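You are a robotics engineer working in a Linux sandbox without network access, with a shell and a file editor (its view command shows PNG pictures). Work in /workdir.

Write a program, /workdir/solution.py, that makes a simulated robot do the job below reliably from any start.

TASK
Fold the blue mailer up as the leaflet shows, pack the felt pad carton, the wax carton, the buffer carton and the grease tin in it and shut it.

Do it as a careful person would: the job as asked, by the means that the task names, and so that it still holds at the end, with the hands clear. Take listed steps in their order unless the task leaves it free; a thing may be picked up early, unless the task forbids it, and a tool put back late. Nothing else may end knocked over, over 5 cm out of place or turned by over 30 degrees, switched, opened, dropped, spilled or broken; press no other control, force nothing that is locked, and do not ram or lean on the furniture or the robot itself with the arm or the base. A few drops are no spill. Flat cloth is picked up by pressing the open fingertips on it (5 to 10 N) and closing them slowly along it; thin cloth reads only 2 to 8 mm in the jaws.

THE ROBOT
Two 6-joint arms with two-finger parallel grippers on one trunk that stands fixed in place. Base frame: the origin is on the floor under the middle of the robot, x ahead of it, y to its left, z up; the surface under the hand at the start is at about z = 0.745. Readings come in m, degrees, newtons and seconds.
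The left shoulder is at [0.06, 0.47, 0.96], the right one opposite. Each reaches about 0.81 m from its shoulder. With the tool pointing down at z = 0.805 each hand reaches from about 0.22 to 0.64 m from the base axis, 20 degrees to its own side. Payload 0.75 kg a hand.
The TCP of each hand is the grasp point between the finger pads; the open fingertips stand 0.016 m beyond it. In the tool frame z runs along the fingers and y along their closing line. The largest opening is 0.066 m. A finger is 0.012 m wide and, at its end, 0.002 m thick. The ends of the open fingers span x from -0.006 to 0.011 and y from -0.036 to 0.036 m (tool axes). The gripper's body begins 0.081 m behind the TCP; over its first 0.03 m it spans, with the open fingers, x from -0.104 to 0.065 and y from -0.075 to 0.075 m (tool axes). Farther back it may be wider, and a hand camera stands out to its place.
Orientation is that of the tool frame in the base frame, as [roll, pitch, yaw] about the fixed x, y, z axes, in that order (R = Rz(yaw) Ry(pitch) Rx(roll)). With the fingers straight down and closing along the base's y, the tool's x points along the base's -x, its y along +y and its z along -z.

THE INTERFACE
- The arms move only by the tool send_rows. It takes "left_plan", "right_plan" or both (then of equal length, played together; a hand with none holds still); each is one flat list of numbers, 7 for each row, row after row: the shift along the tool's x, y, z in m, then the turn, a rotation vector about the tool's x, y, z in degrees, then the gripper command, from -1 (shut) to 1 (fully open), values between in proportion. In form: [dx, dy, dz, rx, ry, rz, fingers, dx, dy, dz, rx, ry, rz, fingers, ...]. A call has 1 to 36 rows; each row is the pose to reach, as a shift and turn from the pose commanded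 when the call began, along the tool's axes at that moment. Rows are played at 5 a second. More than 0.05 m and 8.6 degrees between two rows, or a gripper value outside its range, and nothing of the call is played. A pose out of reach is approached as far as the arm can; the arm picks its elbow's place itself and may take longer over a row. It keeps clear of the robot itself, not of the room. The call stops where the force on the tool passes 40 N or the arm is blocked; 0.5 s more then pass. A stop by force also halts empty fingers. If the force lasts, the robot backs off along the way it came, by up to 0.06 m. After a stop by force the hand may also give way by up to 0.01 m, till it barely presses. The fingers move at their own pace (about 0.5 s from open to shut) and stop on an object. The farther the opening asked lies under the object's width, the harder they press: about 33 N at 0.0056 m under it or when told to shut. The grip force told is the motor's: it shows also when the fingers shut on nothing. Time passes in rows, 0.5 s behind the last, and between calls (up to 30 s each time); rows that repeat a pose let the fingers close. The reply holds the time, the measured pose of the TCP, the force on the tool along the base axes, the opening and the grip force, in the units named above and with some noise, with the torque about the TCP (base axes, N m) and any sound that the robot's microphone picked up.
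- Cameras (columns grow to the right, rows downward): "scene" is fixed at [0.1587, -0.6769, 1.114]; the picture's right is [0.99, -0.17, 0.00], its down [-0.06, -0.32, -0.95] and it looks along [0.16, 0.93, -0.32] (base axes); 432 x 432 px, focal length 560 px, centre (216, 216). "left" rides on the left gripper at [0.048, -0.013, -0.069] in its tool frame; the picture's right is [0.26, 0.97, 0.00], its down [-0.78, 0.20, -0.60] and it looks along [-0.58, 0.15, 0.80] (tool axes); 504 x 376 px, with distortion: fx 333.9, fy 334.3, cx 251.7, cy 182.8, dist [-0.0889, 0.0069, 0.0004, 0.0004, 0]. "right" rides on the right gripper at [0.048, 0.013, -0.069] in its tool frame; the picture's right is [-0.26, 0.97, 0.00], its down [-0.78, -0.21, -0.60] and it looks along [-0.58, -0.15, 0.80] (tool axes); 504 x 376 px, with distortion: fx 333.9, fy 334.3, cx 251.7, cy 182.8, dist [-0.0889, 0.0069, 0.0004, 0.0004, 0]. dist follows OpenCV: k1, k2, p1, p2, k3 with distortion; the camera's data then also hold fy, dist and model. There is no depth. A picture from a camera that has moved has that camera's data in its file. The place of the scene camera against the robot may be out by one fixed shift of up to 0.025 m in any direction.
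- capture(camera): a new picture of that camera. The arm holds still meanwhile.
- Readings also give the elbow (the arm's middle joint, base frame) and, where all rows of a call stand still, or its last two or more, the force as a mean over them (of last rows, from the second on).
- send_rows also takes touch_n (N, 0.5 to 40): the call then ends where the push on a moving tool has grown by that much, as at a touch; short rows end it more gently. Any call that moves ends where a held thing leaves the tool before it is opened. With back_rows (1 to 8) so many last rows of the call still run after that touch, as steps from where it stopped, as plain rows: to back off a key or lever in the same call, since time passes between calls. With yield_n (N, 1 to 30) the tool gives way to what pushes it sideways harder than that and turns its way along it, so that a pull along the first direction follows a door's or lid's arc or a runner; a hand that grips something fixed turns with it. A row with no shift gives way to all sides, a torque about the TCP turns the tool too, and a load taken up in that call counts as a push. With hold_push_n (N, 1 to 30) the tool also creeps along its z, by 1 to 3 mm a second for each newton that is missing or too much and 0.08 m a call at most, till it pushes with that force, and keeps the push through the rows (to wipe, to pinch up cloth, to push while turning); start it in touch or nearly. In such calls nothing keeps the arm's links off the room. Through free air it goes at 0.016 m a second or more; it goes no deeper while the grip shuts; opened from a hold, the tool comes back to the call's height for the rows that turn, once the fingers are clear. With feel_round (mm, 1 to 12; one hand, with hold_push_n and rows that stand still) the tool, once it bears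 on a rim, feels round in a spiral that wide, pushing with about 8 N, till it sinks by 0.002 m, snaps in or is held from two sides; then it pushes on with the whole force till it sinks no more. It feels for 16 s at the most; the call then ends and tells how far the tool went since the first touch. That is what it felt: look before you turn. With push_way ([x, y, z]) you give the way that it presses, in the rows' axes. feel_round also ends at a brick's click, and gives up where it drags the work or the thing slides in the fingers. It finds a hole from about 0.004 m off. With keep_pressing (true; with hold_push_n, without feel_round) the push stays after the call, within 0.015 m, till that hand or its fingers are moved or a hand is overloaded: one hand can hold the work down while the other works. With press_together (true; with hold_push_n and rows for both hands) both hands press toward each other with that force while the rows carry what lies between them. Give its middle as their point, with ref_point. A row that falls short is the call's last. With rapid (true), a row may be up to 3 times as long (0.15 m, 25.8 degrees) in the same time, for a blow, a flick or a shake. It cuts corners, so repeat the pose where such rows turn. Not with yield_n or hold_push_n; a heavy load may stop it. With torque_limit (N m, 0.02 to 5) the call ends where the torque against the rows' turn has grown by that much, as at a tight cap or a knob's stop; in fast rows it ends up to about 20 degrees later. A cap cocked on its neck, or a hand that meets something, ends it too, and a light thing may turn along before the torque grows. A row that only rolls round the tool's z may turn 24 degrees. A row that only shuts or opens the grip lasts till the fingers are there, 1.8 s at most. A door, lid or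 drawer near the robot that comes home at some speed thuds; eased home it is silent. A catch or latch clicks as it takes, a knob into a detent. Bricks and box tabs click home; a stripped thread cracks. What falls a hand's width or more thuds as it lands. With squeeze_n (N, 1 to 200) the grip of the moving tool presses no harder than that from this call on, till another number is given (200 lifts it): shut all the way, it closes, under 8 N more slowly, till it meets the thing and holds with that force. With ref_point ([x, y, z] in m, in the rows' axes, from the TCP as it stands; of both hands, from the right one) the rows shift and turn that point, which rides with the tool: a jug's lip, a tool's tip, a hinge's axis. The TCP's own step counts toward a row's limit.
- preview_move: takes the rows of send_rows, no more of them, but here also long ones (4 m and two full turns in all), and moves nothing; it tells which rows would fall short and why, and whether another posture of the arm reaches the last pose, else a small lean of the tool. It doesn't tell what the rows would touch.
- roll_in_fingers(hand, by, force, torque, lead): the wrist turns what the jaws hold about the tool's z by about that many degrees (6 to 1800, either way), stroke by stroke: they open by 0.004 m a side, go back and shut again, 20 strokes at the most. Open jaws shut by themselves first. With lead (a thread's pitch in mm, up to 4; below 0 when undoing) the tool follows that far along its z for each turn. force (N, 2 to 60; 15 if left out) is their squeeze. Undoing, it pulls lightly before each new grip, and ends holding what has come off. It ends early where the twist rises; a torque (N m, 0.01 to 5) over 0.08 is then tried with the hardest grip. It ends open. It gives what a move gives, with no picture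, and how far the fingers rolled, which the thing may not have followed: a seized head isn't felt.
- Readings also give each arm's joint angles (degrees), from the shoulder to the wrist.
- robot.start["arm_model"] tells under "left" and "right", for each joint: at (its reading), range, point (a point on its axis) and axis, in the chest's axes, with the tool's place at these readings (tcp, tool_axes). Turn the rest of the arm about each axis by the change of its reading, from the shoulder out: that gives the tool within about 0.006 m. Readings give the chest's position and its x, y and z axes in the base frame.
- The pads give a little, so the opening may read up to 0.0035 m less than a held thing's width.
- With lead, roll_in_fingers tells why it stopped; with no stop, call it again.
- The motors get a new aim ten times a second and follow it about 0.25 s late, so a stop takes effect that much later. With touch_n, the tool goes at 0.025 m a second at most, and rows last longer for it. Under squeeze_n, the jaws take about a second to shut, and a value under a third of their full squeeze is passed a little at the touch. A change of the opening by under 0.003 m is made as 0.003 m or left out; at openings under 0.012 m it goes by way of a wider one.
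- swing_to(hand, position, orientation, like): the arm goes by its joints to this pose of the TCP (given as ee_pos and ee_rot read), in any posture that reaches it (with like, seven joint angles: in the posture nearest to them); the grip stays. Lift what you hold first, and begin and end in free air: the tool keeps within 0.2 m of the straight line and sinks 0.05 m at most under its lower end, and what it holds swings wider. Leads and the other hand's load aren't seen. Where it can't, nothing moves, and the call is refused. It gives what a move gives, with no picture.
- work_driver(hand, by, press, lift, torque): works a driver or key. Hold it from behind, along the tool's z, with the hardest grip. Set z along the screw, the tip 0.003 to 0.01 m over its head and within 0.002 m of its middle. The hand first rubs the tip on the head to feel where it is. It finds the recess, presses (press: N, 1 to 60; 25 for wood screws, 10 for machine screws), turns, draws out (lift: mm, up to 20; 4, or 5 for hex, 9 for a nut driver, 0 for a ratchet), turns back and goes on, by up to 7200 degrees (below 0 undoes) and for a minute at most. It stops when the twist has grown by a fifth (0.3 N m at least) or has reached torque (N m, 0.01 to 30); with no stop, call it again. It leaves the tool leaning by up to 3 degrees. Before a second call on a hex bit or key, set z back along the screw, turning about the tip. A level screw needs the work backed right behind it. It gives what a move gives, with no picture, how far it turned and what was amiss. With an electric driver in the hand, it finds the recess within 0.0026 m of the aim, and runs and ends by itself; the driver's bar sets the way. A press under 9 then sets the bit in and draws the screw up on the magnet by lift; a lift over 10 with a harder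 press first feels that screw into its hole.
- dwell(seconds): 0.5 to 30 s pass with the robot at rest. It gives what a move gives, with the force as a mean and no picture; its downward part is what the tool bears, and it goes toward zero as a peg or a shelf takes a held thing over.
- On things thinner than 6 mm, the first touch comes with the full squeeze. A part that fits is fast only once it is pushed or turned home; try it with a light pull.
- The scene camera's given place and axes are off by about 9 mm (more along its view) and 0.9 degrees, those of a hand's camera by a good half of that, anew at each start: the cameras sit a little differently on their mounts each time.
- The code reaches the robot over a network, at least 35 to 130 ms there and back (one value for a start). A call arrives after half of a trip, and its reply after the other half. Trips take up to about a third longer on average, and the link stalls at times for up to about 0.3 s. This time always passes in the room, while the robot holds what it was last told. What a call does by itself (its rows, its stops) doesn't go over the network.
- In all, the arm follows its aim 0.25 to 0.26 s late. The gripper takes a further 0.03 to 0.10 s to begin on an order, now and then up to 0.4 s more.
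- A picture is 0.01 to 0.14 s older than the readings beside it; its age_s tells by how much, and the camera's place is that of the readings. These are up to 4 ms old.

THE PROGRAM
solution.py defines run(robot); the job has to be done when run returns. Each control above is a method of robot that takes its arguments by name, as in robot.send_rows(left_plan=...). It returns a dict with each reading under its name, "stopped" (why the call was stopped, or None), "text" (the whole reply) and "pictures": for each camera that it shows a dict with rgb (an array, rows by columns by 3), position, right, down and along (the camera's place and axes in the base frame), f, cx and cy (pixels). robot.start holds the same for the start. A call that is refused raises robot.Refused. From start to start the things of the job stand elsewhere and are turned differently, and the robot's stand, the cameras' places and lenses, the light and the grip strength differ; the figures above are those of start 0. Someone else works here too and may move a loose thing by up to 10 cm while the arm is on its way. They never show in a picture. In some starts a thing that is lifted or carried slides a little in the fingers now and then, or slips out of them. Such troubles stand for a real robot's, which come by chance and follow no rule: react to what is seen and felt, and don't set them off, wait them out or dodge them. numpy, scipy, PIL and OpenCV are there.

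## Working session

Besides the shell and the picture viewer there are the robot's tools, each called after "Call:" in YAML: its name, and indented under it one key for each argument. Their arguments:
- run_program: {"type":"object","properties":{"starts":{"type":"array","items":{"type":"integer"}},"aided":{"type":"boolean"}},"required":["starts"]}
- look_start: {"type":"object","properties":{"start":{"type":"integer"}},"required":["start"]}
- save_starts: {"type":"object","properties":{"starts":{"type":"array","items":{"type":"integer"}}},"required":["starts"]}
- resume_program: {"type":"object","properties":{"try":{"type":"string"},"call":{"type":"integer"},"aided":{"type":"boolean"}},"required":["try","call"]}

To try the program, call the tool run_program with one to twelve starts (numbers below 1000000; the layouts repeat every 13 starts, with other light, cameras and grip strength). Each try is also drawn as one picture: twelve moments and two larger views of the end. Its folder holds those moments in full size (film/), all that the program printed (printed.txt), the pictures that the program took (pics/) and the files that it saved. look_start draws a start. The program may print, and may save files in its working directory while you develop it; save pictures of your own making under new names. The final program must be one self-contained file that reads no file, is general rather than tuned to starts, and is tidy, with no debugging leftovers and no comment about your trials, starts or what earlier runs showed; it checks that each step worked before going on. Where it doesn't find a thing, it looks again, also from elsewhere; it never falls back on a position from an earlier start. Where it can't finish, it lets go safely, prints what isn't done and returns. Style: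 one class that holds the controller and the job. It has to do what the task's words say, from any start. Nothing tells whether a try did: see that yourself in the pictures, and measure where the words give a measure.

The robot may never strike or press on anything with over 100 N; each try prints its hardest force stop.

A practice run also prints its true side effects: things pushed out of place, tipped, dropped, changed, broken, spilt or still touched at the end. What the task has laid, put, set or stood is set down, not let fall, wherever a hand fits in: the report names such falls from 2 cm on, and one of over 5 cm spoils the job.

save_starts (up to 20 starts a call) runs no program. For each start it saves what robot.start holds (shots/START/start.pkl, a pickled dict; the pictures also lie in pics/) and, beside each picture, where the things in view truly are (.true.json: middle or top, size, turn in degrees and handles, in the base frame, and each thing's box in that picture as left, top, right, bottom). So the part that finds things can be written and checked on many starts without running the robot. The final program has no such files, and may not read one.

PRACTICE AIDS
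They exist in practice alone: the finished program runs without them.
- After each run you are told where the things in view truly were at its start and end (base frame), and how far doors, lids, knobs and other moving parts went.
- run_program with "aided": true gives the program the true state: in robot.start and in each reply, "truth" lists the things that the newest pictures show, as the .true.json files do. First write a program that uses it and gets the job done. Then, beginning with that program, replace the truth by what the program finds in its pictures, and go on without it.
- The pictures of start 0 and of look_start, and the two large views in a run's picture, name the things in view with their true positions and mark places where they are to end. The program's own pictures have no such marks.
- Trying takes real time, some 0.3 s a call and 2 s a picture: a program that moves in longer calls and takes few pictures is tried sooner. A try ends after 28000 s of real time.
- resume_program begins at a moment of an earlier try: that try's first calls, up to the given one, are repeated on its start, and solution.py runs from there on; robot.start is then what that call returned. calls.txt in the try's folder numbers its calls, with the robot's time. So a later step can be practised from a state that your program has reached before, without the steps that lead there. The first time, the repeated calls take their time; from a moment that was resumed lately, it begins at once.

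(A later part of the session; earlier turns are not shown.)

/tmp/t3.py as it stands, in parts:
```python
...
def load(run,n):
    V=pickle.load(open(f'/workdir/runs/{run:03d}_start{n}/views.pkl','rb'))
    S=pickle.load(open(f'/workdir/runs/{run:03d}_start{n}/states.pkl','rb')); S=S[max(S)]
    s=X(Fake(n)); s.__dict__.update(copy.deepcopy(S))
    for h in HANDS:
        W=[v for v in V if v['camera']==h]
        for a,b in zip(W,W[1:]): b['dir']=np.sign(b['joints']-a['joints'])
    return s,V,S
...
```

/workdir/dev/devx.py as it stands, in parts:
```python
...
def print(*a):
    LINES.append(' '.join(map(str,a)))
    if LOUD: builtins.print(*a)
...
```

```bash
cd /workdir; ls; ls s dev | head -150; cat s/20_geometry.py; cat s/10_init.py
```

```text
dev
pics
runs
s
shots
solution.py
start0
dev:
audit.py
base.py
cam.py
chk.py
clean_119.py
clean_125.py
clean_135.py
clean_137.py
ctl.py
cv.py
devx.py
dry.py
dry2.py
e1.py
e10.py
e11.py
e12.py
e13.py
e14.py
e15.py
e16.py
e17.py
e18.py
e19.py
e2.py
e20.py
e21.py
e22.py
e23.py
e24.py
e25.py
e26.py
e27.py
e28.py
e29.py
e3.py
e30.py
e31.py
e32.py
e33.py
e34.py
e35.py
e36.py
e37.py
e38.py
e39.py
e4.py
e40.py
e41.py
e42.py
e43.py
e44.py
e45.py
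e46.py
e47.py
e48.py
e49.py
e5.py
e50.py
e51.py
e6.py
e60.py
e61.py
e62.py
e63.py
e64.py
e65.py
e66.py
e67.py
e68.py
e7.py
e70.py
e71.py
e72.py
e73.py
e74.py
e75.py
e8.py
e9.py
ed.py
ej.py
errfit.py
far.py
final.py
g1.py
geo.py
gv.py
j.sh
kin.py
lay.py
ld.py
mk.sh
mk2.sh
obs.py
old_job_101.py
old_job_66.py
old_job_74.py
old_job_92.py
old_job_98.py
old_job_T.py
old_job_fork.py
old_job_splint.py
outline.py
outline2.py
ov.py
p.sh
pv.py
rb.py
s_133
s_135
s_137
sheet.py
srch.py
sum.sh
sysid.py
tp.py
tr.py
true4.py
vis.py

s:
00_head.py
10_init.py
20_geometry.py
30_motion.py
40_plan.py
45_vision.py
47_goods.py
50_job.py
60_steps.py
    # ---- geometry ----

    @staticmethod
    def about(axis, angle):
        """Rotation matrices about the x, y or z axis (0, 1, 2)."""
        angle = np.radians(angle)
        i, j = (axis + 1) % 3, (axis + 2) % 3
        turn = np.zeros(np.shape(angle) + (3, 3))
        turn[..., axis, axis] = 1
        turn[..., i, i] = turn[..., j, j] = np.cos(angle)
        turn[..., j, i], turn[..., i, j] = np.sin(angle), -np.sin(angle)
        return turn

    def lean(self, toward, tilt, roll):
        """A tool whose fingers lean from straight down toward a heading; at roll 0 its camera leads."""
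        return self.about(2, toward) @ self.about(1, -np.asarray(tilt)) @ self.about(2, roll) * [1, -1, -1]

    def links(self, hand, joints):
        """The TCP, the tool's axes, and the origin and frame of each joint."""
        q = np.moveaxis(joints, -1, 0)
        sign = -SIDE[hand]
        frames = [self.about(2, sign * q[0])]
        for axis, angle in ((1, q[1]), (1, q[2] - 90), (0, sign * q[3]), (1, q[4]), (0, sign * q[5])):
            frames.append(frames[-1] @ self.about(axis, angle))
        elbow = SHOULDER[hand] + frames[1] @ [59.55, 0, 300]
        wrist = elbow + frames[2] @ [300, 0, 0]
        origins = [SHOULDER[hand], SHOULDER[hand], elbow, wrist, wrist, wrist]
        return wrist + frames[5] @ [200, 0, 0], frames[5] @ self.about(1, 90), origins, frames

    def stance(self, hand):
        """The turn and shift by which an arm as a whole stands off its nominal place."""
        turn = self.about(0, self.stand[hand][3]) @ self.about(1, self.stand[hand][4])
        return turn, SHOULDER[hand] - turn @ SHOULDER[hand] + self.stand[hand][:3]

    def pose_of(self, hand, joints):
        """Where the tool truly is when the joints read so."""
        turn, shift = self.stance(hand)
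        position, axes = self.links(hand, joints + self.offset[hand])[:2]
        return position @ turn.T + shift, turn @ axes

    def joints_for(self, hand, position, axes, near):
        """The joint readings at which the tool truly has this pose."""
        turn, shift = self.stance(hand)
        return self.solve(hand, (position - shift) @ turn, turn.T @ axes, near) - self.offset[hand]

    def solve(self, hand, position, axes, near):
        """The joint angles for a tool pose; NaN where it is out of reach.

        Of the wrist's two postures, that nearer to the joints given is taken; with near = 1 or -1, that bent so.
        """
        wrist = position - 200 * axes[..., 2] - SHOULDER[hand]
        x, y, z = np.moveaxis(wrist, -1, 0)
        span, upper = np.linalg.norm(wrist, axis=-1), np.hypot(59.55, 300)
        span = np.where(span < upper + 299, span, np.nan)
        waist, rise = np.degrees(np.arctan2(y, x)), np.degrees(np.arctan2(z, np.hypot(x, y)))
        lift = np.degrees(np.arccos(np.clip((upper ** 2 + span ** 2 - 300 ** 2) / (2 * upper * span), -1, 1)))
        drop = np.degrees(np.arccos(np.clip((300 ** 2 + span ** 2 - upper ** 2) / (600 * span), -1, 1)))
        shoulder = np.degrees(np.arctan2(300, 59.55)) - rise - lift
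        rest = self.about(1, rise - drop) @ self.about(2, -waist) @ axes @ self.about(1, -90)
        forearm, pitch, roll = np.degrees([np.arctan2(rest[..., 1, 0], -rest[..., 2, 0]),
                                           np.arccos(np.clip(rest[..., 0, 0], -1, 1)),
                                           np.arctan2(rest[..., 0, 1], rest[..., 0, 2])])
        sign = -SIDE[hand]
        down, up = (np.stack([sign * waist, shoulder, drop - rise - shoulder + 90, sign * a, b, sign * c], -1)
                    for a, b, c in ((forearm, pitch, roll), (forearm % 360 - 180, -pitch, roll % 360 - 180)))
        if np.ndim(near) == 0:
            return down if near > 0 else up
        return np.where((np.abs(down - near).sum(-1) < np.abs(up - near).sum(-1))[..., None], down, up)

    def to_base(self, points, place=None):
        """Points of the mailer's frame in the robot's base frame."""
        x, y, heading = self.place if place is None else place
        return np.asarray(points, float) @ self.about(2, heading).T + [x, y, TABLE]

    def to_mailer(self, points):
        return (np.asarray(points, float) - [*self.place[:2], TABLE]) @ self.about(2, self.place[2])

    def fold(self, angles):
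        """For each panel, the turn and shift that take it from the flat blank to its folded place."""
        frames = {"base": (np.eye(3), np.zeros(3))}
        for name, (parent, hinge, (du, dv), _) in list(PANELS.items())[1:]:
            own = self.about(0, dv * angles[name]) if dv else self.about(1, -du * angles[name])
            hinge = np.array([*hinge, CARD / 2])
            turn, shift = frames[parent]
            frames[name] = (turn @ own, turn @ (hinge - own @ hinge) + shift)
        return frames

    def underside(self, name, u, v, angles):
        """The folded place of a point on a panel's underside, and the way in which a push there folds it."""
        turn, shift = self.fold({**self.angles, **angles})[name]
        return turn @ [u, v, 0] + shift, turn[:, 2]

    @staticmethod
    def fill(outline):
        """Points along a panel's outline and over its middle plane."""
        outline = np.array(outline, "f")
        (u0, v0), (u1, v1) = outline.min(0), outline.max(0)
        points = [(u, v) for u in np.arange(u0 + 6, u1, 12) for v in np.arange(v0 + 6, v1, 12)
                  if cv2.pointPolygonTest(outline, (float(u), float(v)), False) > 0]
        for a, b in zip(outline, np.roll(outline, 1, 0)):
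            points += list(np.linspace(a, b, int(np.linalg.norm(a - b) / 6) + 1, endpoint=False))
        return np.c_[points, np.full(len(points), CARD / 2)]

    @staticmethod
    def hand_distance(x, y, z, opening):
        """How far points of the tool frame lie from the fingers and from the rest of the gripper."""
        back = 16 - z
        taper = np.clip(back, 0, 60)
        across = np.abs(y) - np.float32(opening / 2)
        fingers = np.maximum(np.maximum(-back, back - 97), np.maximum(
            0.93 * (np.abs(x - 2) - 6 - 0.367 * taper),
            np.maximum(0.91 * (across - 2 - 0.45 * taper), 0.1 * taper - across)))
        body = np.inf
        for low, high in HAND_BOXES:
            (cx, cy, cz), (hx, hy, hz) = (low + high) / 2, (high - low) / 2
            body = np.minimum(body, np.maximum(np.maximum(np.abs(x - cx) - hx, np.abs(y - cy) - hy),
                                               np.abs(z - cz) - hz))
        return fingers, body

    def hand_surface(self):
        """Points on the gripper's body, and on one finger of the shut gripper, in the tool frame."""
        body = np.vstack([np.stack(np.meshgrid(*[np.linspace(a, b, int((b - a) / 22) + 2) for a, b in box.T]),
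                                   -1).reshape(-1, 3) for box in HAND_BOXES])
        finger = [(2 + x * (6 + 0.367 * min(back, 60)), y * (2 + 0.45 * min(back, 60)), 16 - back)
                  for back in range(0, 97, 12) for x in (-1, 0, 1) for y in (0, 1)]
        return body, np.array(finger)

    def hand_cloud(self, hand, joints, opening):
        """Points, in the base frame, on a hand and its forearm."""
        position, axes = self.pose_of(hand, joints)
        body, finger = self.hand_points
        finger = finger + [0, opening / 2, 0]
        elbow, wrist = self.links(hand, joints)[2][2:4]
        forearm = np.linspace(elbow, wrist, 8)[:, None] + 30 * np.vstack([np.eye(3), -np.eye(3)])
        return np.vstack([np.vstack([body * [1, SIDE[hand], 1], finger, finger * [1, -1, 1]]) @ axes.T + position, *forearm])

    def surroundings(self, hand, angles=None, touch=()):
        """Points, in the base frame, on all that a hand has to keep clear of, and on what it may touch.

        With touch None the hand drags things along, and only the other hand counts.
        """
        other = HANDS[hand == "left"]
        clouds = {**self.obstacles, other: self.hand_cloud(other, self.read_joints(other), self.opening[other])}
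        if touch is None:
            return clouds[other], np.zeros((0, 3))
        for name, (turn, shift) in self.fold({**self.angles, **(angles or {})}).items():
            points = self.panel_points[name] @ turn.T + shift
            clouds[name] = self.to_base(points[points[:, 2] > 2 * CARD])
        return (np.vstack([points for name, points in clouds.items() if name not in touch]),
                np.vstack([np.zeros((0, 3))] + [clouds[name] for name in touch if name in clouds]))

    def room(self, hand, joints, opening, clouds, press=0.0):
        """For arm postures: the gap round the fingers, round the rest, and from fingers to what they may touch.

        A hand that is to press down is aimed lower than it gets, and that aim has to clear the robot's platform too.
        """
        (position, axes), origins = self.pose_of(hand, joints), self.links(hand, joints)[2]
        axes = axes * [1, SIDE[hand], 1]
        corners = axes @ self.hand_points[0].T + position[:, :, None]
        body = np.minimum(corners[:, 2] - TABLE - CARD,
                          np.maximum(corners[:, 0] - PLATFORM[0], corners[:, 2] - 2.5 * press - PLATFORM[1])).min(1)
        body = np.minimum(body, np.maximum(position[:, 0] - PLATFORM[0], position[:, 2] - PLATFORM[1]) - 25)
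        body = np.minimum(body, np.linalg.norm((position - SHOULDER[hand])[:, :2], axis=1) - 170)
        body = np.minimum(body, np.linalg.norm(corners[:, :2] - SHOULDER[hand][:2, None], axis=1).min(1) - SHOULDER_RADIUS)
        forearm = origins[3] + np.array([0, 0.2, 0.4, 0.6])[:, None, None] * (origins[2] - origins[3])
        body = np.minimum(body, cKDTree(np.vstack(clouds)).query(forearm)[0].min(0) - 45)
        gaps = []
        for points in clouds:
            points = points[cKDTree(position - 100 * axes[..., 2]).query(points, distance_upper_bound=170)[0] < 170]
            local = [points.astype("f") @ axes[..., k].T.astype("f") - (position * axes[..., k]).sum(1).astype("f")
                     for k in range(3)]
            near, rest = (gap.min(0, initial=99) - CARD / 2 for gap in self.hand_distance(*local, opening))
            gaps.append(near)
            body = np.minimum(body, rest)
        return gaps[0], body, gaps[1]

    def __init__(self, robot):
        self.robot = robot
        self.last = robot.start
        self.random = np.random.default_rng(0)
        self.offset = {hand: np.zeros(6) for hand in HANDS}
        self.stand = {hand: np.zeros(5) for hand in HANDS}
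        self.bearings = []
        self.locked = set()
        self.mount = {camera: np.zeros(6) for camera in (*HANDS, "scene")}
        self.balance = {}
        self.bias = {hand: np.zeros(6) for hand in HANDS}
        self.slack = {hand: np.zeros(6) for hand in HANDS}
        self.force = {hand: np.zeros(3) for hand in HANDS}
        self.opening = {hand: OPEN for hand in HANDS}
        self.firmness = {hand: 1.0 for hand in HANDS}
        self.sent = {hand: self.read_pose(hand) for hand in HANDS}
        self.joints = {hand: self.read_joints(hand) for hand in HANDS}
        self.place = np.zeros(3)
        self.angles = dict.fromkeys(PANELS, 0.0)
        self.obstacles = {}
        self.carried = None
        self.clicked = False
        self.holder = self.hold = self.home = self.spots = None
        self.table_end = np.inf
        self.things = {}
        self.eye = {hand: self.view(hand, robot.start["pictures"][hand])["pose"] for hand in HANDS}
        self.outlines = {name: np.array(panel[3], float) for name, panel in PANELS.items()}
        self.panel_points = {name: self.fill(panel[3]) for name, panel in PANELS.items()}
        self.hand_points = self.hand_surface()
        leans = [(x, y) for x in range(-80, 81, 10) for y in range(-80, 81, 10) if np.hypot(x, y) <= 81]
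        self.turns = np.array([self.lean(np.degrees(np.arctan2(y, x)), np.hypot(x, y), 0)
                               @ self.about(2, np.degrees(np.arctan2(y, x)) + spin)
                               for x, y in leans for spin in range(0, 360, 15)])
```

Call:
save_starts:
  starts: [140]

```text
shots/140: start.pkl, pics/000_scene.true.json, pics/000_right.true.json, pics/000_left.true.json
```

```bash
cd /workdir; cat s/30_motion.py; cat dev/ld.py; cat s/60_steps.py
```

```text
    # ---- moving the arms ----

    @staticmethod
    def other(hand):
        return HANDS[hand == "left"]

    def heed(self, reply):
        """Keeps the robot's reply to a move, and notes a click that was heard."""
        self.last = reply
        self.clicked |= "click" in reply["text"]

    def read_pose(self, hand):
        return (np.array(self.last[f"{hand}_ee_pos"]) * 1000,
                Rotation.from_euler("xyz", self.last[f"{hand}_ee_rot"], degrees=True).as_matrix())

    def read_joints(self, hand):
        """The joint readings, taken from the tool's pose, which is told more finely."""
        return self.solve(hand, *self.read_pose(hand), np.delete(self.last[f"{hand}_joint angles"], 2))

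    def fingertip(self, hand, finger=0):
        """Where the end of a finger (-1, 1), or the middle between both, now is in the mailer's frame."""
        position, axes = self.pose_of(hand, self.read_joints(hand))
        return self.to_mailer(position + axes @ [2, finger * self.last[f"{hand}_width"] * 500, 16])

    def aim(self, hand, joints, force):
        """The pose to command so that the soft joints come to these readings while the tool pushes so."""
        position, axes, origins, frames = self.links(hand, joints)
        sign = -SIDE[hand]
        pivots = [frame[:, k] * s for frame, k, s in zip(frames, (2, 1, 1, 0, 1, 0), (sign, 1, 1, sign, 1, sign))]
        masses = ((0.79, origins[1] + frames[1] @ [20, 0, 230]), (0.32, origins[2] + frames[2] @ [105, 0, 0]),
                  (0.41, origins[2] + frames[2] @ [250, 0, 0]), (0.115, origins[3] + frames[4] @ [46, 0, 10]),
                  (0.6, position + axes @ [-25, 0, -95]))
        weight = [sum(np.cross(centre - origins[j], [0, 0, -9.81 * mass]) @ pivots[j]
                      for mass, centre in masses[max(j - 1, 0):]) for j in range(6)]
        load = (np.cross(pivots, position - np.array(origins)) @ force) / STIFFNESS
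        return self.links(hand, joints - SAG * weight + FRICTION * self.slack[hand] + load + self.bias[hand])[:2]

    def play(self, hand, rows, rest=1, **how):
        """Sends rows of joint readings, opening and force to one arm; a stop on the way raises RuntimeError."""
        rows = rows + rows[-1:] * rest
        while rows:
            origin, frame = previous = self.sent[hand]
            plan, batch, turned = [], [], np.zeros(3)
            while rows and len(plan) < 36 and np.linalg.norm(turned) < 85:
                joints, opening, force = rows[0]
                self.slack[hand] = np.clip(self.slack[hand] + (joints - self.joints[hand]) / 0.15, -1, 1)
                self.joints[hand], self.opening[hand], self.force[hand] = rows[0]
                position, axes = self.aim(hand, joints, force)
                turn = Rotation.from_matrix(previous[1].T @ axes).as_rotvec(degrees=True)
                share = 1 / max(1, np.linalg.norm(position - previous[0]) / 48, np.linalg.norm(turn) / 7.6)
                previous = (previous[0] + share * (position - previous[0]),
                            previous[1] @ Rotation.from_rotvec(share * turn, degrees=True).as_matrix())
                turned = Rotation.from_matrix(frame.T @ previous[1]).as_rotvec(degrees=True)
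                plan.append([*(frame.T @ (previous[0] - origin) / 1000), *turned, opening / 33 - 1])
                batch.append(rows[0])
                rows = rows[int(share == 1):]
            self.heed(self.robot.send_rows(**{f"{hand}_plan": np.ravel(plan).tolist()}, **how))
            self.sent[hand] = previous
            stopped = self.last["stopped"] or ("out of reach" if "out of reach" in self.last["text"] else None)
            if stopped:
                aims = {each: (self.joints[each], self.opening[each], self.force[each]) for each in HANDS}
                for each in HANDS:
                    self.anchor(each)
                if "left the tool" not in stopped or self.carried:
                    raise RuntimeError(f"the {hand} arm was stopped: {stopped}")
                self.play(self.other(hand), [aims[self.other(hand)]], 0)
                rows = batch[int(re.search(r"row (\d+)", stopped)[1]) - 1:] + rows

    def anchor(self, hand):
        """Commands a hand to stay where it is, without a push: after a stop its command is not known."""
        try:
            self.swing(hand, self.read_joints(hand))
        except self.robot.Refused:
            self.sent[hand] = self.read_pose(hand)

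    def swing(self, hand, joints):
        """Takes an arm by its joints to these readings."""
        self.joints[hand], self.force[hand], self.slack[hand] = joints, np.zeros(3), np.zeros(6)
        position, axes = self.sent[hand] = self.aim(hand, self.joints[hand], self.force[hand])
        self.heed(self.robot.swing_to(
            hand=hand, position=(position / 1000).tolist(), like=np.insert(self.joints[hand], 2, 0).tolist(),
            orientation=Rotation.from_matrix(axes).as_euler("xyz", degrees=True).tolist()))

    def grip(self, hand, opening, rest=2, squeeze=200):
        """Moves the fingers only."""
        self.play(hand, [(self.joints[hand], opening, self.force[hand])], rest, squeeze_n=squeeze)

    def rows_along(self, hand, targets, pace):
        """The rows that take the TCP along straight lines through (position, axes, opening, force); None if it cannot go so."""
        rows, joints = [], self.joints[hand]
        start = (*self.pose_of(hand, self.joints[hand]), self.opening[hand], self.force[hand])
        for target in targets:
            turn = Rotation.from_matrix(start[1].T @ target[1]).as_rotvec()
            count = 1 + int(max(np.linalg.norm(target[0] - start[0]) / pace, np.degrees(np.linalg.norm(turn)) / 6))
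            for share in np.arange(1, count + 1) / count:
                position, _, opening, force = (a + share * (b - a) for a, b in zip(start[:4], target))
                axes = start[1] @ Rotation.from_rotvec(share * turn).as_matrix()
                joints = self.joints_for(hand, position, axes, joints)
                rows.append((joints, opening, force))
            start = target
        joints = np.array([self.joints[hand]] + [row[0] for row in rows])
        inside = (joints[1:] > JOINT_RANGE[0] - 2) & (joints[1:] < JOINT_RANGE[1] + 2)
        return rows if inside.all() and np.abs(np.diff(joints, axis=0)).max() < 60 else None

    def follow(self, hand, targets, pace=12, rest=1):
        """Moves the TCP along straight lines, at pace mm a row."""
        rows = self.rows_along(hand, targets, pace)
        if not rows:
            raise RuntimeError(f"the {hand} arm cannot follow its way")
        self.play(hand, rows, rest)

    def nudge(self, hand, by=(0, 0, 0), opening=None, force=None, **how):
        """Shifts the hand along the mailer's axes, and changes its opening or its push."""
        position, axes = self.pose_of(hand, self.joints[hand])
        turn = self.about(2, self.place[2])
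        self.follow(hand, [(position + turn @ by, axes, self.opening[hand] if opening is None else opening,
                            self.force[hand] if force is None else turn @ force)], **how)

    def settle(self, hand):
        """Trims the aim of a hand in free air till it stands where it should."""
        for _ in range(4):
            wanted, found = self.joints[hand], self.read_joints(hand)
            if np.linalg.norm(self.pose_of(hand, wanted)[0] - self.pose_of(hand, found)[0]) < 0.8:
                break
            error = np.where(np.abs(wanted - found) > 0.06, wanted - found, 0)
            self.bias[hand] += 0.7 * error * (np.abs(self.slack[hand]) > 0.5)
            self.slack[hand] = np.where(error != 0, np.sign(error), self.slack[hand])
            self.play(hand, [(wanted, self.opening[hand], self.force[hand])])

import sys,pickle,glob,runpy,numpy as np
sys.path.insert(0,'/workdir/dev'); np.set_printoptions(suppress=True,precision=1,linewidth=200)
def load(run=None,t=1e9,start=6,cls='Loose'):
    src=''.join(open(f).read() for f in sorted(glob.glob('/workdir/s/[0-8]*.py')))+open('/workdir/dev/devx.py').read()+'\nSTATES={}\n'
    G={'__name__':'sol'}; exec(compile(src,'sol','exec'),G)
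    argv=sys.argv; sys.argv=argv[:1]; import dry2; s=G[cls](dry2.Fake(start)); sys.argv=argv
    if run:
        S=pickle.load(open(f'/workdir/runs/{run}/states.pkl','rb')); s.__dict__.update(S[max(k for k in S if k<=t+.06)])
        hn=getattr(s,'holdname',None); s.hold=hn and (getattr(s,hn[0]),*hn[1:])
    s.log=[]; s.loud=True
    return s,G

    # ---- the job ----

    def let_go(self, back=60):
        """Takes the holding hand off the mailer."""
        hand, pinned = self.holder, self.hold and self.hold[0] == self.pin_base
        self.holder = self.hold = None
        if hand:
            if not pinned:
                self.nudge(hand, force=(0, 0, 0), rest=0)
                self.grip(hand, max(self.opening[hand], 36))
            self.release(hand, back, 10)

    def back_off(self):
        """Opens both hands and draws them back as far as they can be, the holding one last."""
        hands = sorted(HANDS, key=lambda hand: hand == self.holder)
        self.holder = self.hold = self.carried = None
        for hand in hands:
            try:
                self.anchor(hand)
                if self.fingertip(hand)[2] < 260:
                    self.grip(hand, min(self.last[f"{hand}_width"] * 1000 + 14, OPEN))
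                    self.release(hand, 70, 20)
                else:
                    self.nudge(hand, (0, 50 * SIDE[hand], 0))
                self.anchor(hand)
            except (RuntimeError, self.robot.Refused) as trouble:
                print(f"the {hand} hand could not draw back: {trouble}")

    def secure(self, *hold):
        """Holds the mailer in a certain way, given as a method, a hand and what else that takes."""
        if hold != self.hold:
            if self.hold:
                self.let_go()
                self.survey()
            hold[0](*hold[1:])
            self.holder, self.hold = hold[1], hold
            self.survey()

    def is_at(self, goal, within=(15, 18, 6)):
        return (np.abs(self.place - goal) < within).all()

    def make_way(self, hand, goal):
        """Draws the other hand back if a hand is to move the mailer toward it."""
        nearer = SIDE[hand] * (self.place[1] - goal[1])
        if nearer > 30:
            self.park(self.other(hand), min(360 + nearer, 500))

    def bring(self, hand, goal, hold=None):
        """Has a hand clamp the front wall, or take another hold, and keep the mailer so at a place."""
        sides = [side for side in HANDS if self.is_locked(side)]
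        room = self.to_base([-63, SIDE[hand] * 40, 0])[0] - PLATFORM[0]
        if sides and room < 75 and not self.hold:
            self.draw_out(min(sides, key=lambda side: SIDE[side] * self.place[2]), 125 - room)
            self.survey()
        self.secure(hold or self.clamp, hand)
        if not self.is_at(goal, (12, 12, 5)):
            self.make_way(hand, goal)
            self.drag(hand, goal)
            self.survey()

    def seek_blank(self):
        """Finds the flat blank in the scene picture and the left hand's, looking round for it if need be."""
        for spot in (None, (380, 220), (380, 380), (400, 60)):
            if spot:
                self.look_from("left", self.lookouts("left", spot, (380, 430)))
            if self.find_blank([self.sample_mailer(self.view(camera), True) for camera in ("left", "scene")]):
                return
        raise RuntimeError("the blank is not found")

    def take_bearings(self, count):
        """Calibrates with so many pictures a hand, and anew from the old values where these do not agree."""
        for _ in range(3):
            known = copy.deepcopy((self.offset, self.stand, self.mount))
            if self.calibrate(count):
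                return
            self.offset, self.stand, self.mount = known
            self.seek_blank()
        raise RuntimeError("the cameras do not agree on the blank")

    def shift_board(self, goal, names):
        """Drags the board, with these goods on it, toward a place."""
        spots = [(u, v, 0) for u in range(-60, 61, 6) for v in (-20, 0, 20)]
        for _ in range(5):
            place = self.things["board"]
            if np.linalg.norm(goal - place[:2]) < 18:
                return
            self.things["board"] = self.slide("right", place, goal, spots, BOARD[2], 20, ["board"])
            self.survey_goods(names)

    def arrange_board(self, names):
        """Drags the board to the right, out of the mailer's way, and so near that these goods on it are in reach."""
        board = self.things["board"]
        edge = self.box_corners(board, *BOARD)[:, 1].max()
        aside = max(min(edge + 105, board[1] - self.table_end - 80), 0)
        x, y = (np.array([self.things[name][:2] for name in names]) - [0, aside] - SHOULDER["right"][:2]).T
        self.shift_board(board[:2] - [max((x - np.sqrt(REACH ** 2 - y ** 2)).max(), 0), aside], names)

    def shift_blank(self, goal):
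        """Drags and turns the blank, while its front wall lies flat, till it is near to a place."""
        for _ in range(7):
            if self.is_at(goal):
                return
            self.let_go()
            turn = np.clip(goal[2] - self.place[2], -25, 25) * (not self.is_at(goal, (999, 999, 6)))
            spot = goal[:2] - self.turned_place(turn)[:2] + self.place[:2]
            if np.linalg.norm(spot - self.place[:2]) > (35 if turn else 0):
                self.park("right", 500)
                spots = [(u, 0, toward) for u in (-15, 15) for toward in (0, 45, 90, 135)]
                self.place = self.slide("left", self.place, spot, spots, CARD, 16)
            else:
                self.turn_blank(turn)
            self.survey()

    def look_round(self):
        """Gets to know the table: the blank, the leaflet that leans behind it, and the board with the goods."""
        self.seek_blank()
        if not self.bearings:
            self.take_bearings(4)
        back = self.to_base(self.panel_points["flap"])[:, 0].max() + 25
        self.obstacles["leaflet"] = np.array([(back + 0.4 * z, self.place[1] + aside, TABLE + z)
                                              for aside in range(-260, 261, 20) for z in range(0, 261, 20)])
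        self.survey_goods(GOODS)
        self.home = self.things["board"]

    def lay_out(self):
        """Puts the blank where both arms reach it, clear of the board and the leaflet."""
        for _ in range(2):
            self.arrange_board(list(GOODS))
        self.survey()
        y = max(self.box_corners(self.things["board"], *BOARD)[:, 1].max() + 260, 160)
        spots = {"back": np.array([np.clip(self.bearings[0][0][0] + 15, 315, 340), y, 5]), "front": np.array([420, y, -18])}
        self.shift_blank(spots["back"])
        self.park("right", 500)
        self.take_bearings(7)
        self.spots = spots

    def raise_wall(self, end):
        """Does the next thing toward standing a wall up: prising its ear off the table, or swinging it by that ear."""
        wall = f"{end} wall"
        if not self.is_at(self.spots[end], (22, 25, 8)):
            self.shift_blank(self.spots[end])
        self.secure(self.pin_base, "right", wall)
        if self.angles[wall] + self.angles[f"left {end} ear"] < 9 and self.angles[wall] < 20:
            self.pry_ear("left", end, 6)
        else:
            self.fold_wall("left", end)

    def tuck_ear(self, side, end):
        self.bring(self.other(side), (410, 170, 0))
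        self.right_back_wall(side)
        self.fold_ear(side, side, end)

    def right_back_wall(self, hand, least=70):
        """Pushes the back wall upright by a wing, if it leans."""
        if self.angles["back wall"] < least:
            self.push_panel(hand, "back wall", (190, SIDE[hand] * 130), self.angles["back wall"] - 10, 94,
                            self.leaning(-90 * SIDE[hand], 90, (10, 61)), 1, f"{hand} wing")
            self.survey("back wall")

    def raise_side(self, side):
        """Bends a side up. Once the other side holds the walls upright, ears that stick out would be in its way."""
        self.bring(self.other(side), (410, 185, 10) if side == "right" else (425, 65, 27))
        if self.is_locked(self.other(side)):
            for end in ("back", "front"):
                self.fold_ear(side, side, end)
        self.lift_side(side)

    def curl_side(self, side):
        self.bring(self.other(side), (370, 80, 15) if side == "right" else (425, 65, 27))
        self.crease_side(side)

    def turn_side_in(self, side, spot):
        """Rolls a side down into a pinch. For the first side, the back and front walls are held upright in turn."""
        holder, wall = self.other(side), f"{side} outer wall"
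        first = not self.is_locked(holder)
        if self.angles[wall] < 37:
            self.push_panel(side, wall, (0, SIDE[side] * 158), self.angles[wall] - 14, 92,
                            self.leaning(-90 * SIDE[side], 50, (30, 51)), 4)
            self.angles[wall] = 45
            self.survey(*self.chain(side, 0))
        if first:
            self.bring(holder, spot, self.clamp_ear)
        self.roll_side(side)
        self.angles.update(self.chain(side, 90, 60, 118))
        if first:
            self.let_go(50)
            self.holder = side
            self.survey()
            self.clamp(holder, 8)
            self.holder, self.hold = holder, (self.clamp, holder)

    def lock_side(self, side):
        """Works a side home till it clicks. One that was left standing short of that is pressed, or else gripped anew."""
        holder, spot = self.other(side), (380, 125, 28) if side == "right" else (425, 65, 27)
        self.bring(holder, spot)
        standing = self.angles[f"{side} outer wall"] > 80
        if self.angles[f"{side} wall top"] < 35 and not standing and not self.clicked:
            self.curl_side(side)
            return
        if standing and not self.clicked:
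            self.angles.update(self.chain(side, 90, 75, 105))
            self.press_side(side)
        if not self.clicked:
            if standing:
                self.clamp_side(side, 4, -10, 20)
            else:
                self.turn_side_in(side, spot)
            self.nudge(holder, force=(0, 0, -8))
            self.click_side(side)
            self.nudge(side, force=(0, 0, 0), rest=0)
            self.grip(side, 30)
            self.release(side, 70, 10)
            self.nudge(holder, force=(0, 0, -16))
        if self.clicked:
            locked = {**self.chain(side, 89.5, 81, 99), f"{side} front ear": 89.5, f"{side} back ear": 89.5}
            self.angles.update({**locked, "back wall": 88, "front wall": 88})
            self.locked.update(locked)
            self.clicked = False
        else:
            self.angles.update(self.chain(side, 45, 60, 55))

    def is_locked(self, side):
        return f"{side} inner wall" in self.locked

    def is_packed(self, name):
        u, v, _ = self.to_mailer(self.box_corners(self.things[name], *GOODS[name][:2], 0)).T
        return np.abs(u - 3).max() < 62 and np.abs(v).max() < 88

    def look_inside(self, names):
        """Looks into the mailer for these goods; returns those that are not seen there."""
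        names = set(names)
        for toward in (0, 90, -90):
            view = self.look_from("right", self.lookouts("right", self.place[:2], (250, 290), self.place[2] + toward, 45, (0, 15)))
            for name in sorted(names):
                place = self.find_goods(view, name, CARD)
                if place is not None and self.footing(place) == CARD:
                    self.mark(name, place, *GOODS[name][:2], CARD + GOODS_HEIGHT)
                    names.remove(name)
            if not names:
                break
        return names

    def pack(self, name):
        if not self.is_at(PACKING_PLACE):
            self.bring(self.holder or "left", PACKING_PLACE)
        if self.holder:
            self.let_go()
            self.survey()
        self.survey_goods([name] if self.footing(self.things[name]) != CARD else [])
        place = self.things[name]
        if self.footing(place) == BOARD[2] and np.linalg.norm(place[:2] - SHOULDER["right"][:2]) > REACH + 25:
            self.arrange_board([name])
        if not self.attempt(f"{name} carried", self.carry, name):
            self.survey("lid")
        self.survey_goods(self.look_inside([name]))

    def crease_lid(self, hand, fold):
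        if not self.is_at(SHUTTING_PLACE):
            self.bring("left", SHUTTING_PLACE)
        self.secure(self.clamp_side, self.other(hand))
        fold(hand)

    def shut(self):
        """Swings the lid down with its flap tucked in, or presses it home where it only stands ajar."""
        if self.angles["lid"] < 68:
            self.secure(self.press_ridge, "left")
            self.shut_lid("right")
            self.release("right")
            self.let_go()
        else:
            self.push_panel("left" if self.place[1] > 120 else "right", "lid", (228, 0), self.angles["lid"] - 8, 91,
                            self.leaning(0, 180, (0, 31)), 18)
        self.angles.update(lid=90, flap=90)

    def tidy_up(self):
        """Slides the shut mailer out of the way, and the board back to where it stood."""
        self.survey()
        self.survey_goods([])
        if np.linalg.norm(self.home[:2] - self.things["board"][:2]) > 18:
            goal = np.array([self.place[0], self.box_corners(self.home, *BOARD)[:, 1].max() + 160])
            if goal[1] > self.place[1] + 20:
                self.place = self.slide("left", self.place, goal, [(0, 0, 90), (0, 0, 0)], 68, 12, ["lid"])
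                self.survey()
                if goal[1] > self.place[1] + 35:
                    return
            self.shift_board(self.home[:2], [])

    def steps(self):
        """The job in its order: what is to be so, how to tell, how to work toward it, and what hinges that turns."""
        def past(name, angle):
            return lambda: self.angles[name] > angle

        yield "blank and goods found", lambda: self.home is not None, self.look_round, None, 3
        yield "blank laid out", lambda: self.spots is not None, self.lay_out, None, 3
        for end in ("back", "front"):
            yield (f"{end} wall up", past(f"{end} wall", 68), lambda: self.raise_wall(end), [f"{end} wall", f"right {end} ear", f"left {end} ear"], 8)
        for side in HANDS:
            for end in ("front", "back"):
                yield (f"{side} {end} ear in", past(f"{side} {end} ear", 68), lambda: self.tuck_ear(side, end),
                       [f"{end} wall", f"{side} {end} ear"], 3)
        for side in HANDS[::-1]:
            hinges = ["back wall", *self.chain(side, 0)]
            yield f"{side} side raised", past(f"{side} outer wall", 20), lambda: self.raise_side(side), hinges, 3
            yield f"{side} side creased", past(f"{side} wall top", 40), lambda: self.curl_side(side), hinges, 3
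            yield f"{side} side locked", lambda: self.is_locked(side), lambda: self.lock_side(side), hinges, 6
        for name in GOODS:
            yield f"{name} packed", lambda: self.is_packed(name), lambda: self.pack(name), [], 6
        yield "flap folded", past("flap", 62), lambda: self.crease_lid("right", self.fold_flap), ["lid", "flap"], 3
        for hand in HANDS[::-1]:
            yield f"{hand} wing folded", past(f"{hand} wing", 80), lambda: self.crease_lid(hand, self.fold_wing), ["lid", f"{hand} wing"], 3
        yield "lid shut", past("lid", 86), self.shut, ["lid"], 3
        yield ("board back in its place", lambda: np.linalg.norm(self.home[:2] - self.things["board"][:2]) < 25,
               self.tidy_up, ["lid"], 5)
        yield "lid still shut", past("lid", 86), self.shut, ["lid"], 3

    def attempt(self, what, work, *arguments):
        """Tells whether a piece of work went through; if not, says why and draws the hands back."""
        try:
            work(*arguments)
        except (RuntimeError, self.robot.Refused) as trouble:
            print(f"{what}: {trouble}")
            self.note_trouble()
            self.back_off()
            return False
        return True

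    def see_to(self, what, done, work, hinges, tries):
        """Works at a step and looks at the outcome, till it is done or the tries are used up."""
        for _ in range(tries):
            if done():
                return
            self.attempt(what, work)
            if hinges is not None and not any(self.attempt(what, self.survey, *hinges) for _ in range(3)):
                raise RuntimeError("the outcome cannot be seen")
        if not done():
            raise RuntimeError(f"no success in {tries} tries")

    def run(self):
        """Does the job; where it cannot, it lets go and says what is left undone."""
        steps = self.steps()
        for step in steps:
            try:
                self.see_to(*step)
            except (RuntimeError, self.robot.Refused) as trouble:
                self.back_off()
                print(f"Not done ({trouble}): {', '.join([step[0], *(rest[0] for rest in steps)])}.")
                return
        print("The mailer is folded, packed and shut.")
```

```bash
cd /workdir; ls runs | tail -30; cat runs/138_start140/printed.txt; cat runs/138_start140/calls.txt; python3 - <<'E'
import pickle
s=pickle.load(open('shots/140/start.pkl','rb'))
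for k,v in s.items():
    if k not in('pictures','arm_model','text'): print(k,v)
E
```

```text
135_start95
135_start96
135_start97
135_start98
135_start99
136_start105
137_start117
137_start118
137_start119
137_start120
137_start121
137_start122
137_start123
137_start124
137_start125
137_start126
137_start127
137_start128
138_start129
138_start130
138_start131
138_start132
138_start133
138_start134
138_start135
138_start136
138_start137
138_start138
138_start140
138_start142
Traceback (most recent call last):
  File "solution.py", line 1810, in run
    MailerPacker(robot).run()
    ~~~~~~~~~~~~~~~~~~~~~~~^^
  File "solution.py", line 1801, in run
    self.see_to(*step)
    ~~~~~~~~~~~^^^^^^^
  File "solution.py", line 1790, in see_to
    self.attempt(what, work)
    ~~~~~~~~~~~~^^^^^^^^^^^^
  File "solution.py", line 1778, in attempt
    work(*arguments)
    ~~~~^^^^^^^^^^^^
  File "solution.py", line 1575, in look_round
    self.seek_blank()
    ~~~~~~~~~~~~~~~^^
  File "solution.py", line 1524, in seek_blank
    self.look_from("left", self.lookouts("left", spot, (380, 430)))
    ~~~~~~~~~~~~~~^^^^^^^^^^^^^^^^^^^^^^^^^^^^^^^^^^^^^^^^^^^^^^^^^
  File "solution.py", line 771, in look_from
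    self.travel(hand, self.choose(hand, [stage])[0])
    ~~~~~~~~~~~^^^^^^^^^^^^^^^^^^^^^^^^^^^^^^^^^^^^^
  File "solution.py", line 527, in travel
    routes.append(self.find_route(hand, ends, opening, spread))
                  ~~~~~~~~~~~~~~~^^^^^^^^^^^^^^^^^^^^^^^^^^^^^
  File "solution.py", line 498, in find_route
    allowed, lacks, routes = np.r_[gap(ends) - 2, np.full(len(nodes) - 2, 45)], {}, []
                                   ~~~^^^^^^
  File "solution.py", line 483, in gap
    fingers, body, _ = self.room(hand, joints, max(opening, self.opening[hand]), clouds)
                       ~~~~~~~~~^^^^^^^^^^^^^^^^^^^^^^^^^^^^^^^^^^^^^^^^^^^^^^^^^^^^^^^^
  File "solution.py", line 276, in room
    body = np.minimum(body, cKDTree(np.vstack(clouds)).query(forearm)[0].min(0) - 45)
                            ~~~~~~~~~~~~~~~~~~~~~~~~~~~~~~~~^^^^^^^^^
  File "scipy/spatial/_ckdtree.pyx", line 794, in scipy.spatial._ckdtree.cKDTree.query
ValueError: 'x' must be finite, check for nan or inf values
1 0.2 s capture
2 0.4 s capture
stopped None
time_s 0.0
left_ee_pos [0.2894, 0.0123, 1.0799]
left_ee_rot [179.4, -0.2, 179.7]
left_force [-0.6, 1.3, -1.2]
left_moment [-0.08, -0.07, -0.04]
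left_width 0.0659
left_finger_force 0.0
left_joint angles [63.4, 45.0, 0.0, 15.2, 0.0, 120.5, 63.0]
left_elbow [0.1739, 0.2429, 1.13]
right_ee_pos [0.3445, -0.2807, 0.9879]
right_ee_rot [-179.4, -0.9, -179.8]
right_force [-0.4, -0.3, -0.1]
right_moment [-0.01, 0.0, 0.01]
right_width 0.0659
right_finger_force 0.0
right_joint angles [33.7, -0.9, 0.0, 105.0, 0.0, 77.0, 33.4]
right_elbow [0.106, -0.4399, 1.2608]
chest position [-0.0001, -0.0, 0.9601]
chest axes [[1.0, 0.0, 0.0], [0.0, 1.0, 0.0], [0.0, 0.0, 1.0]]
```

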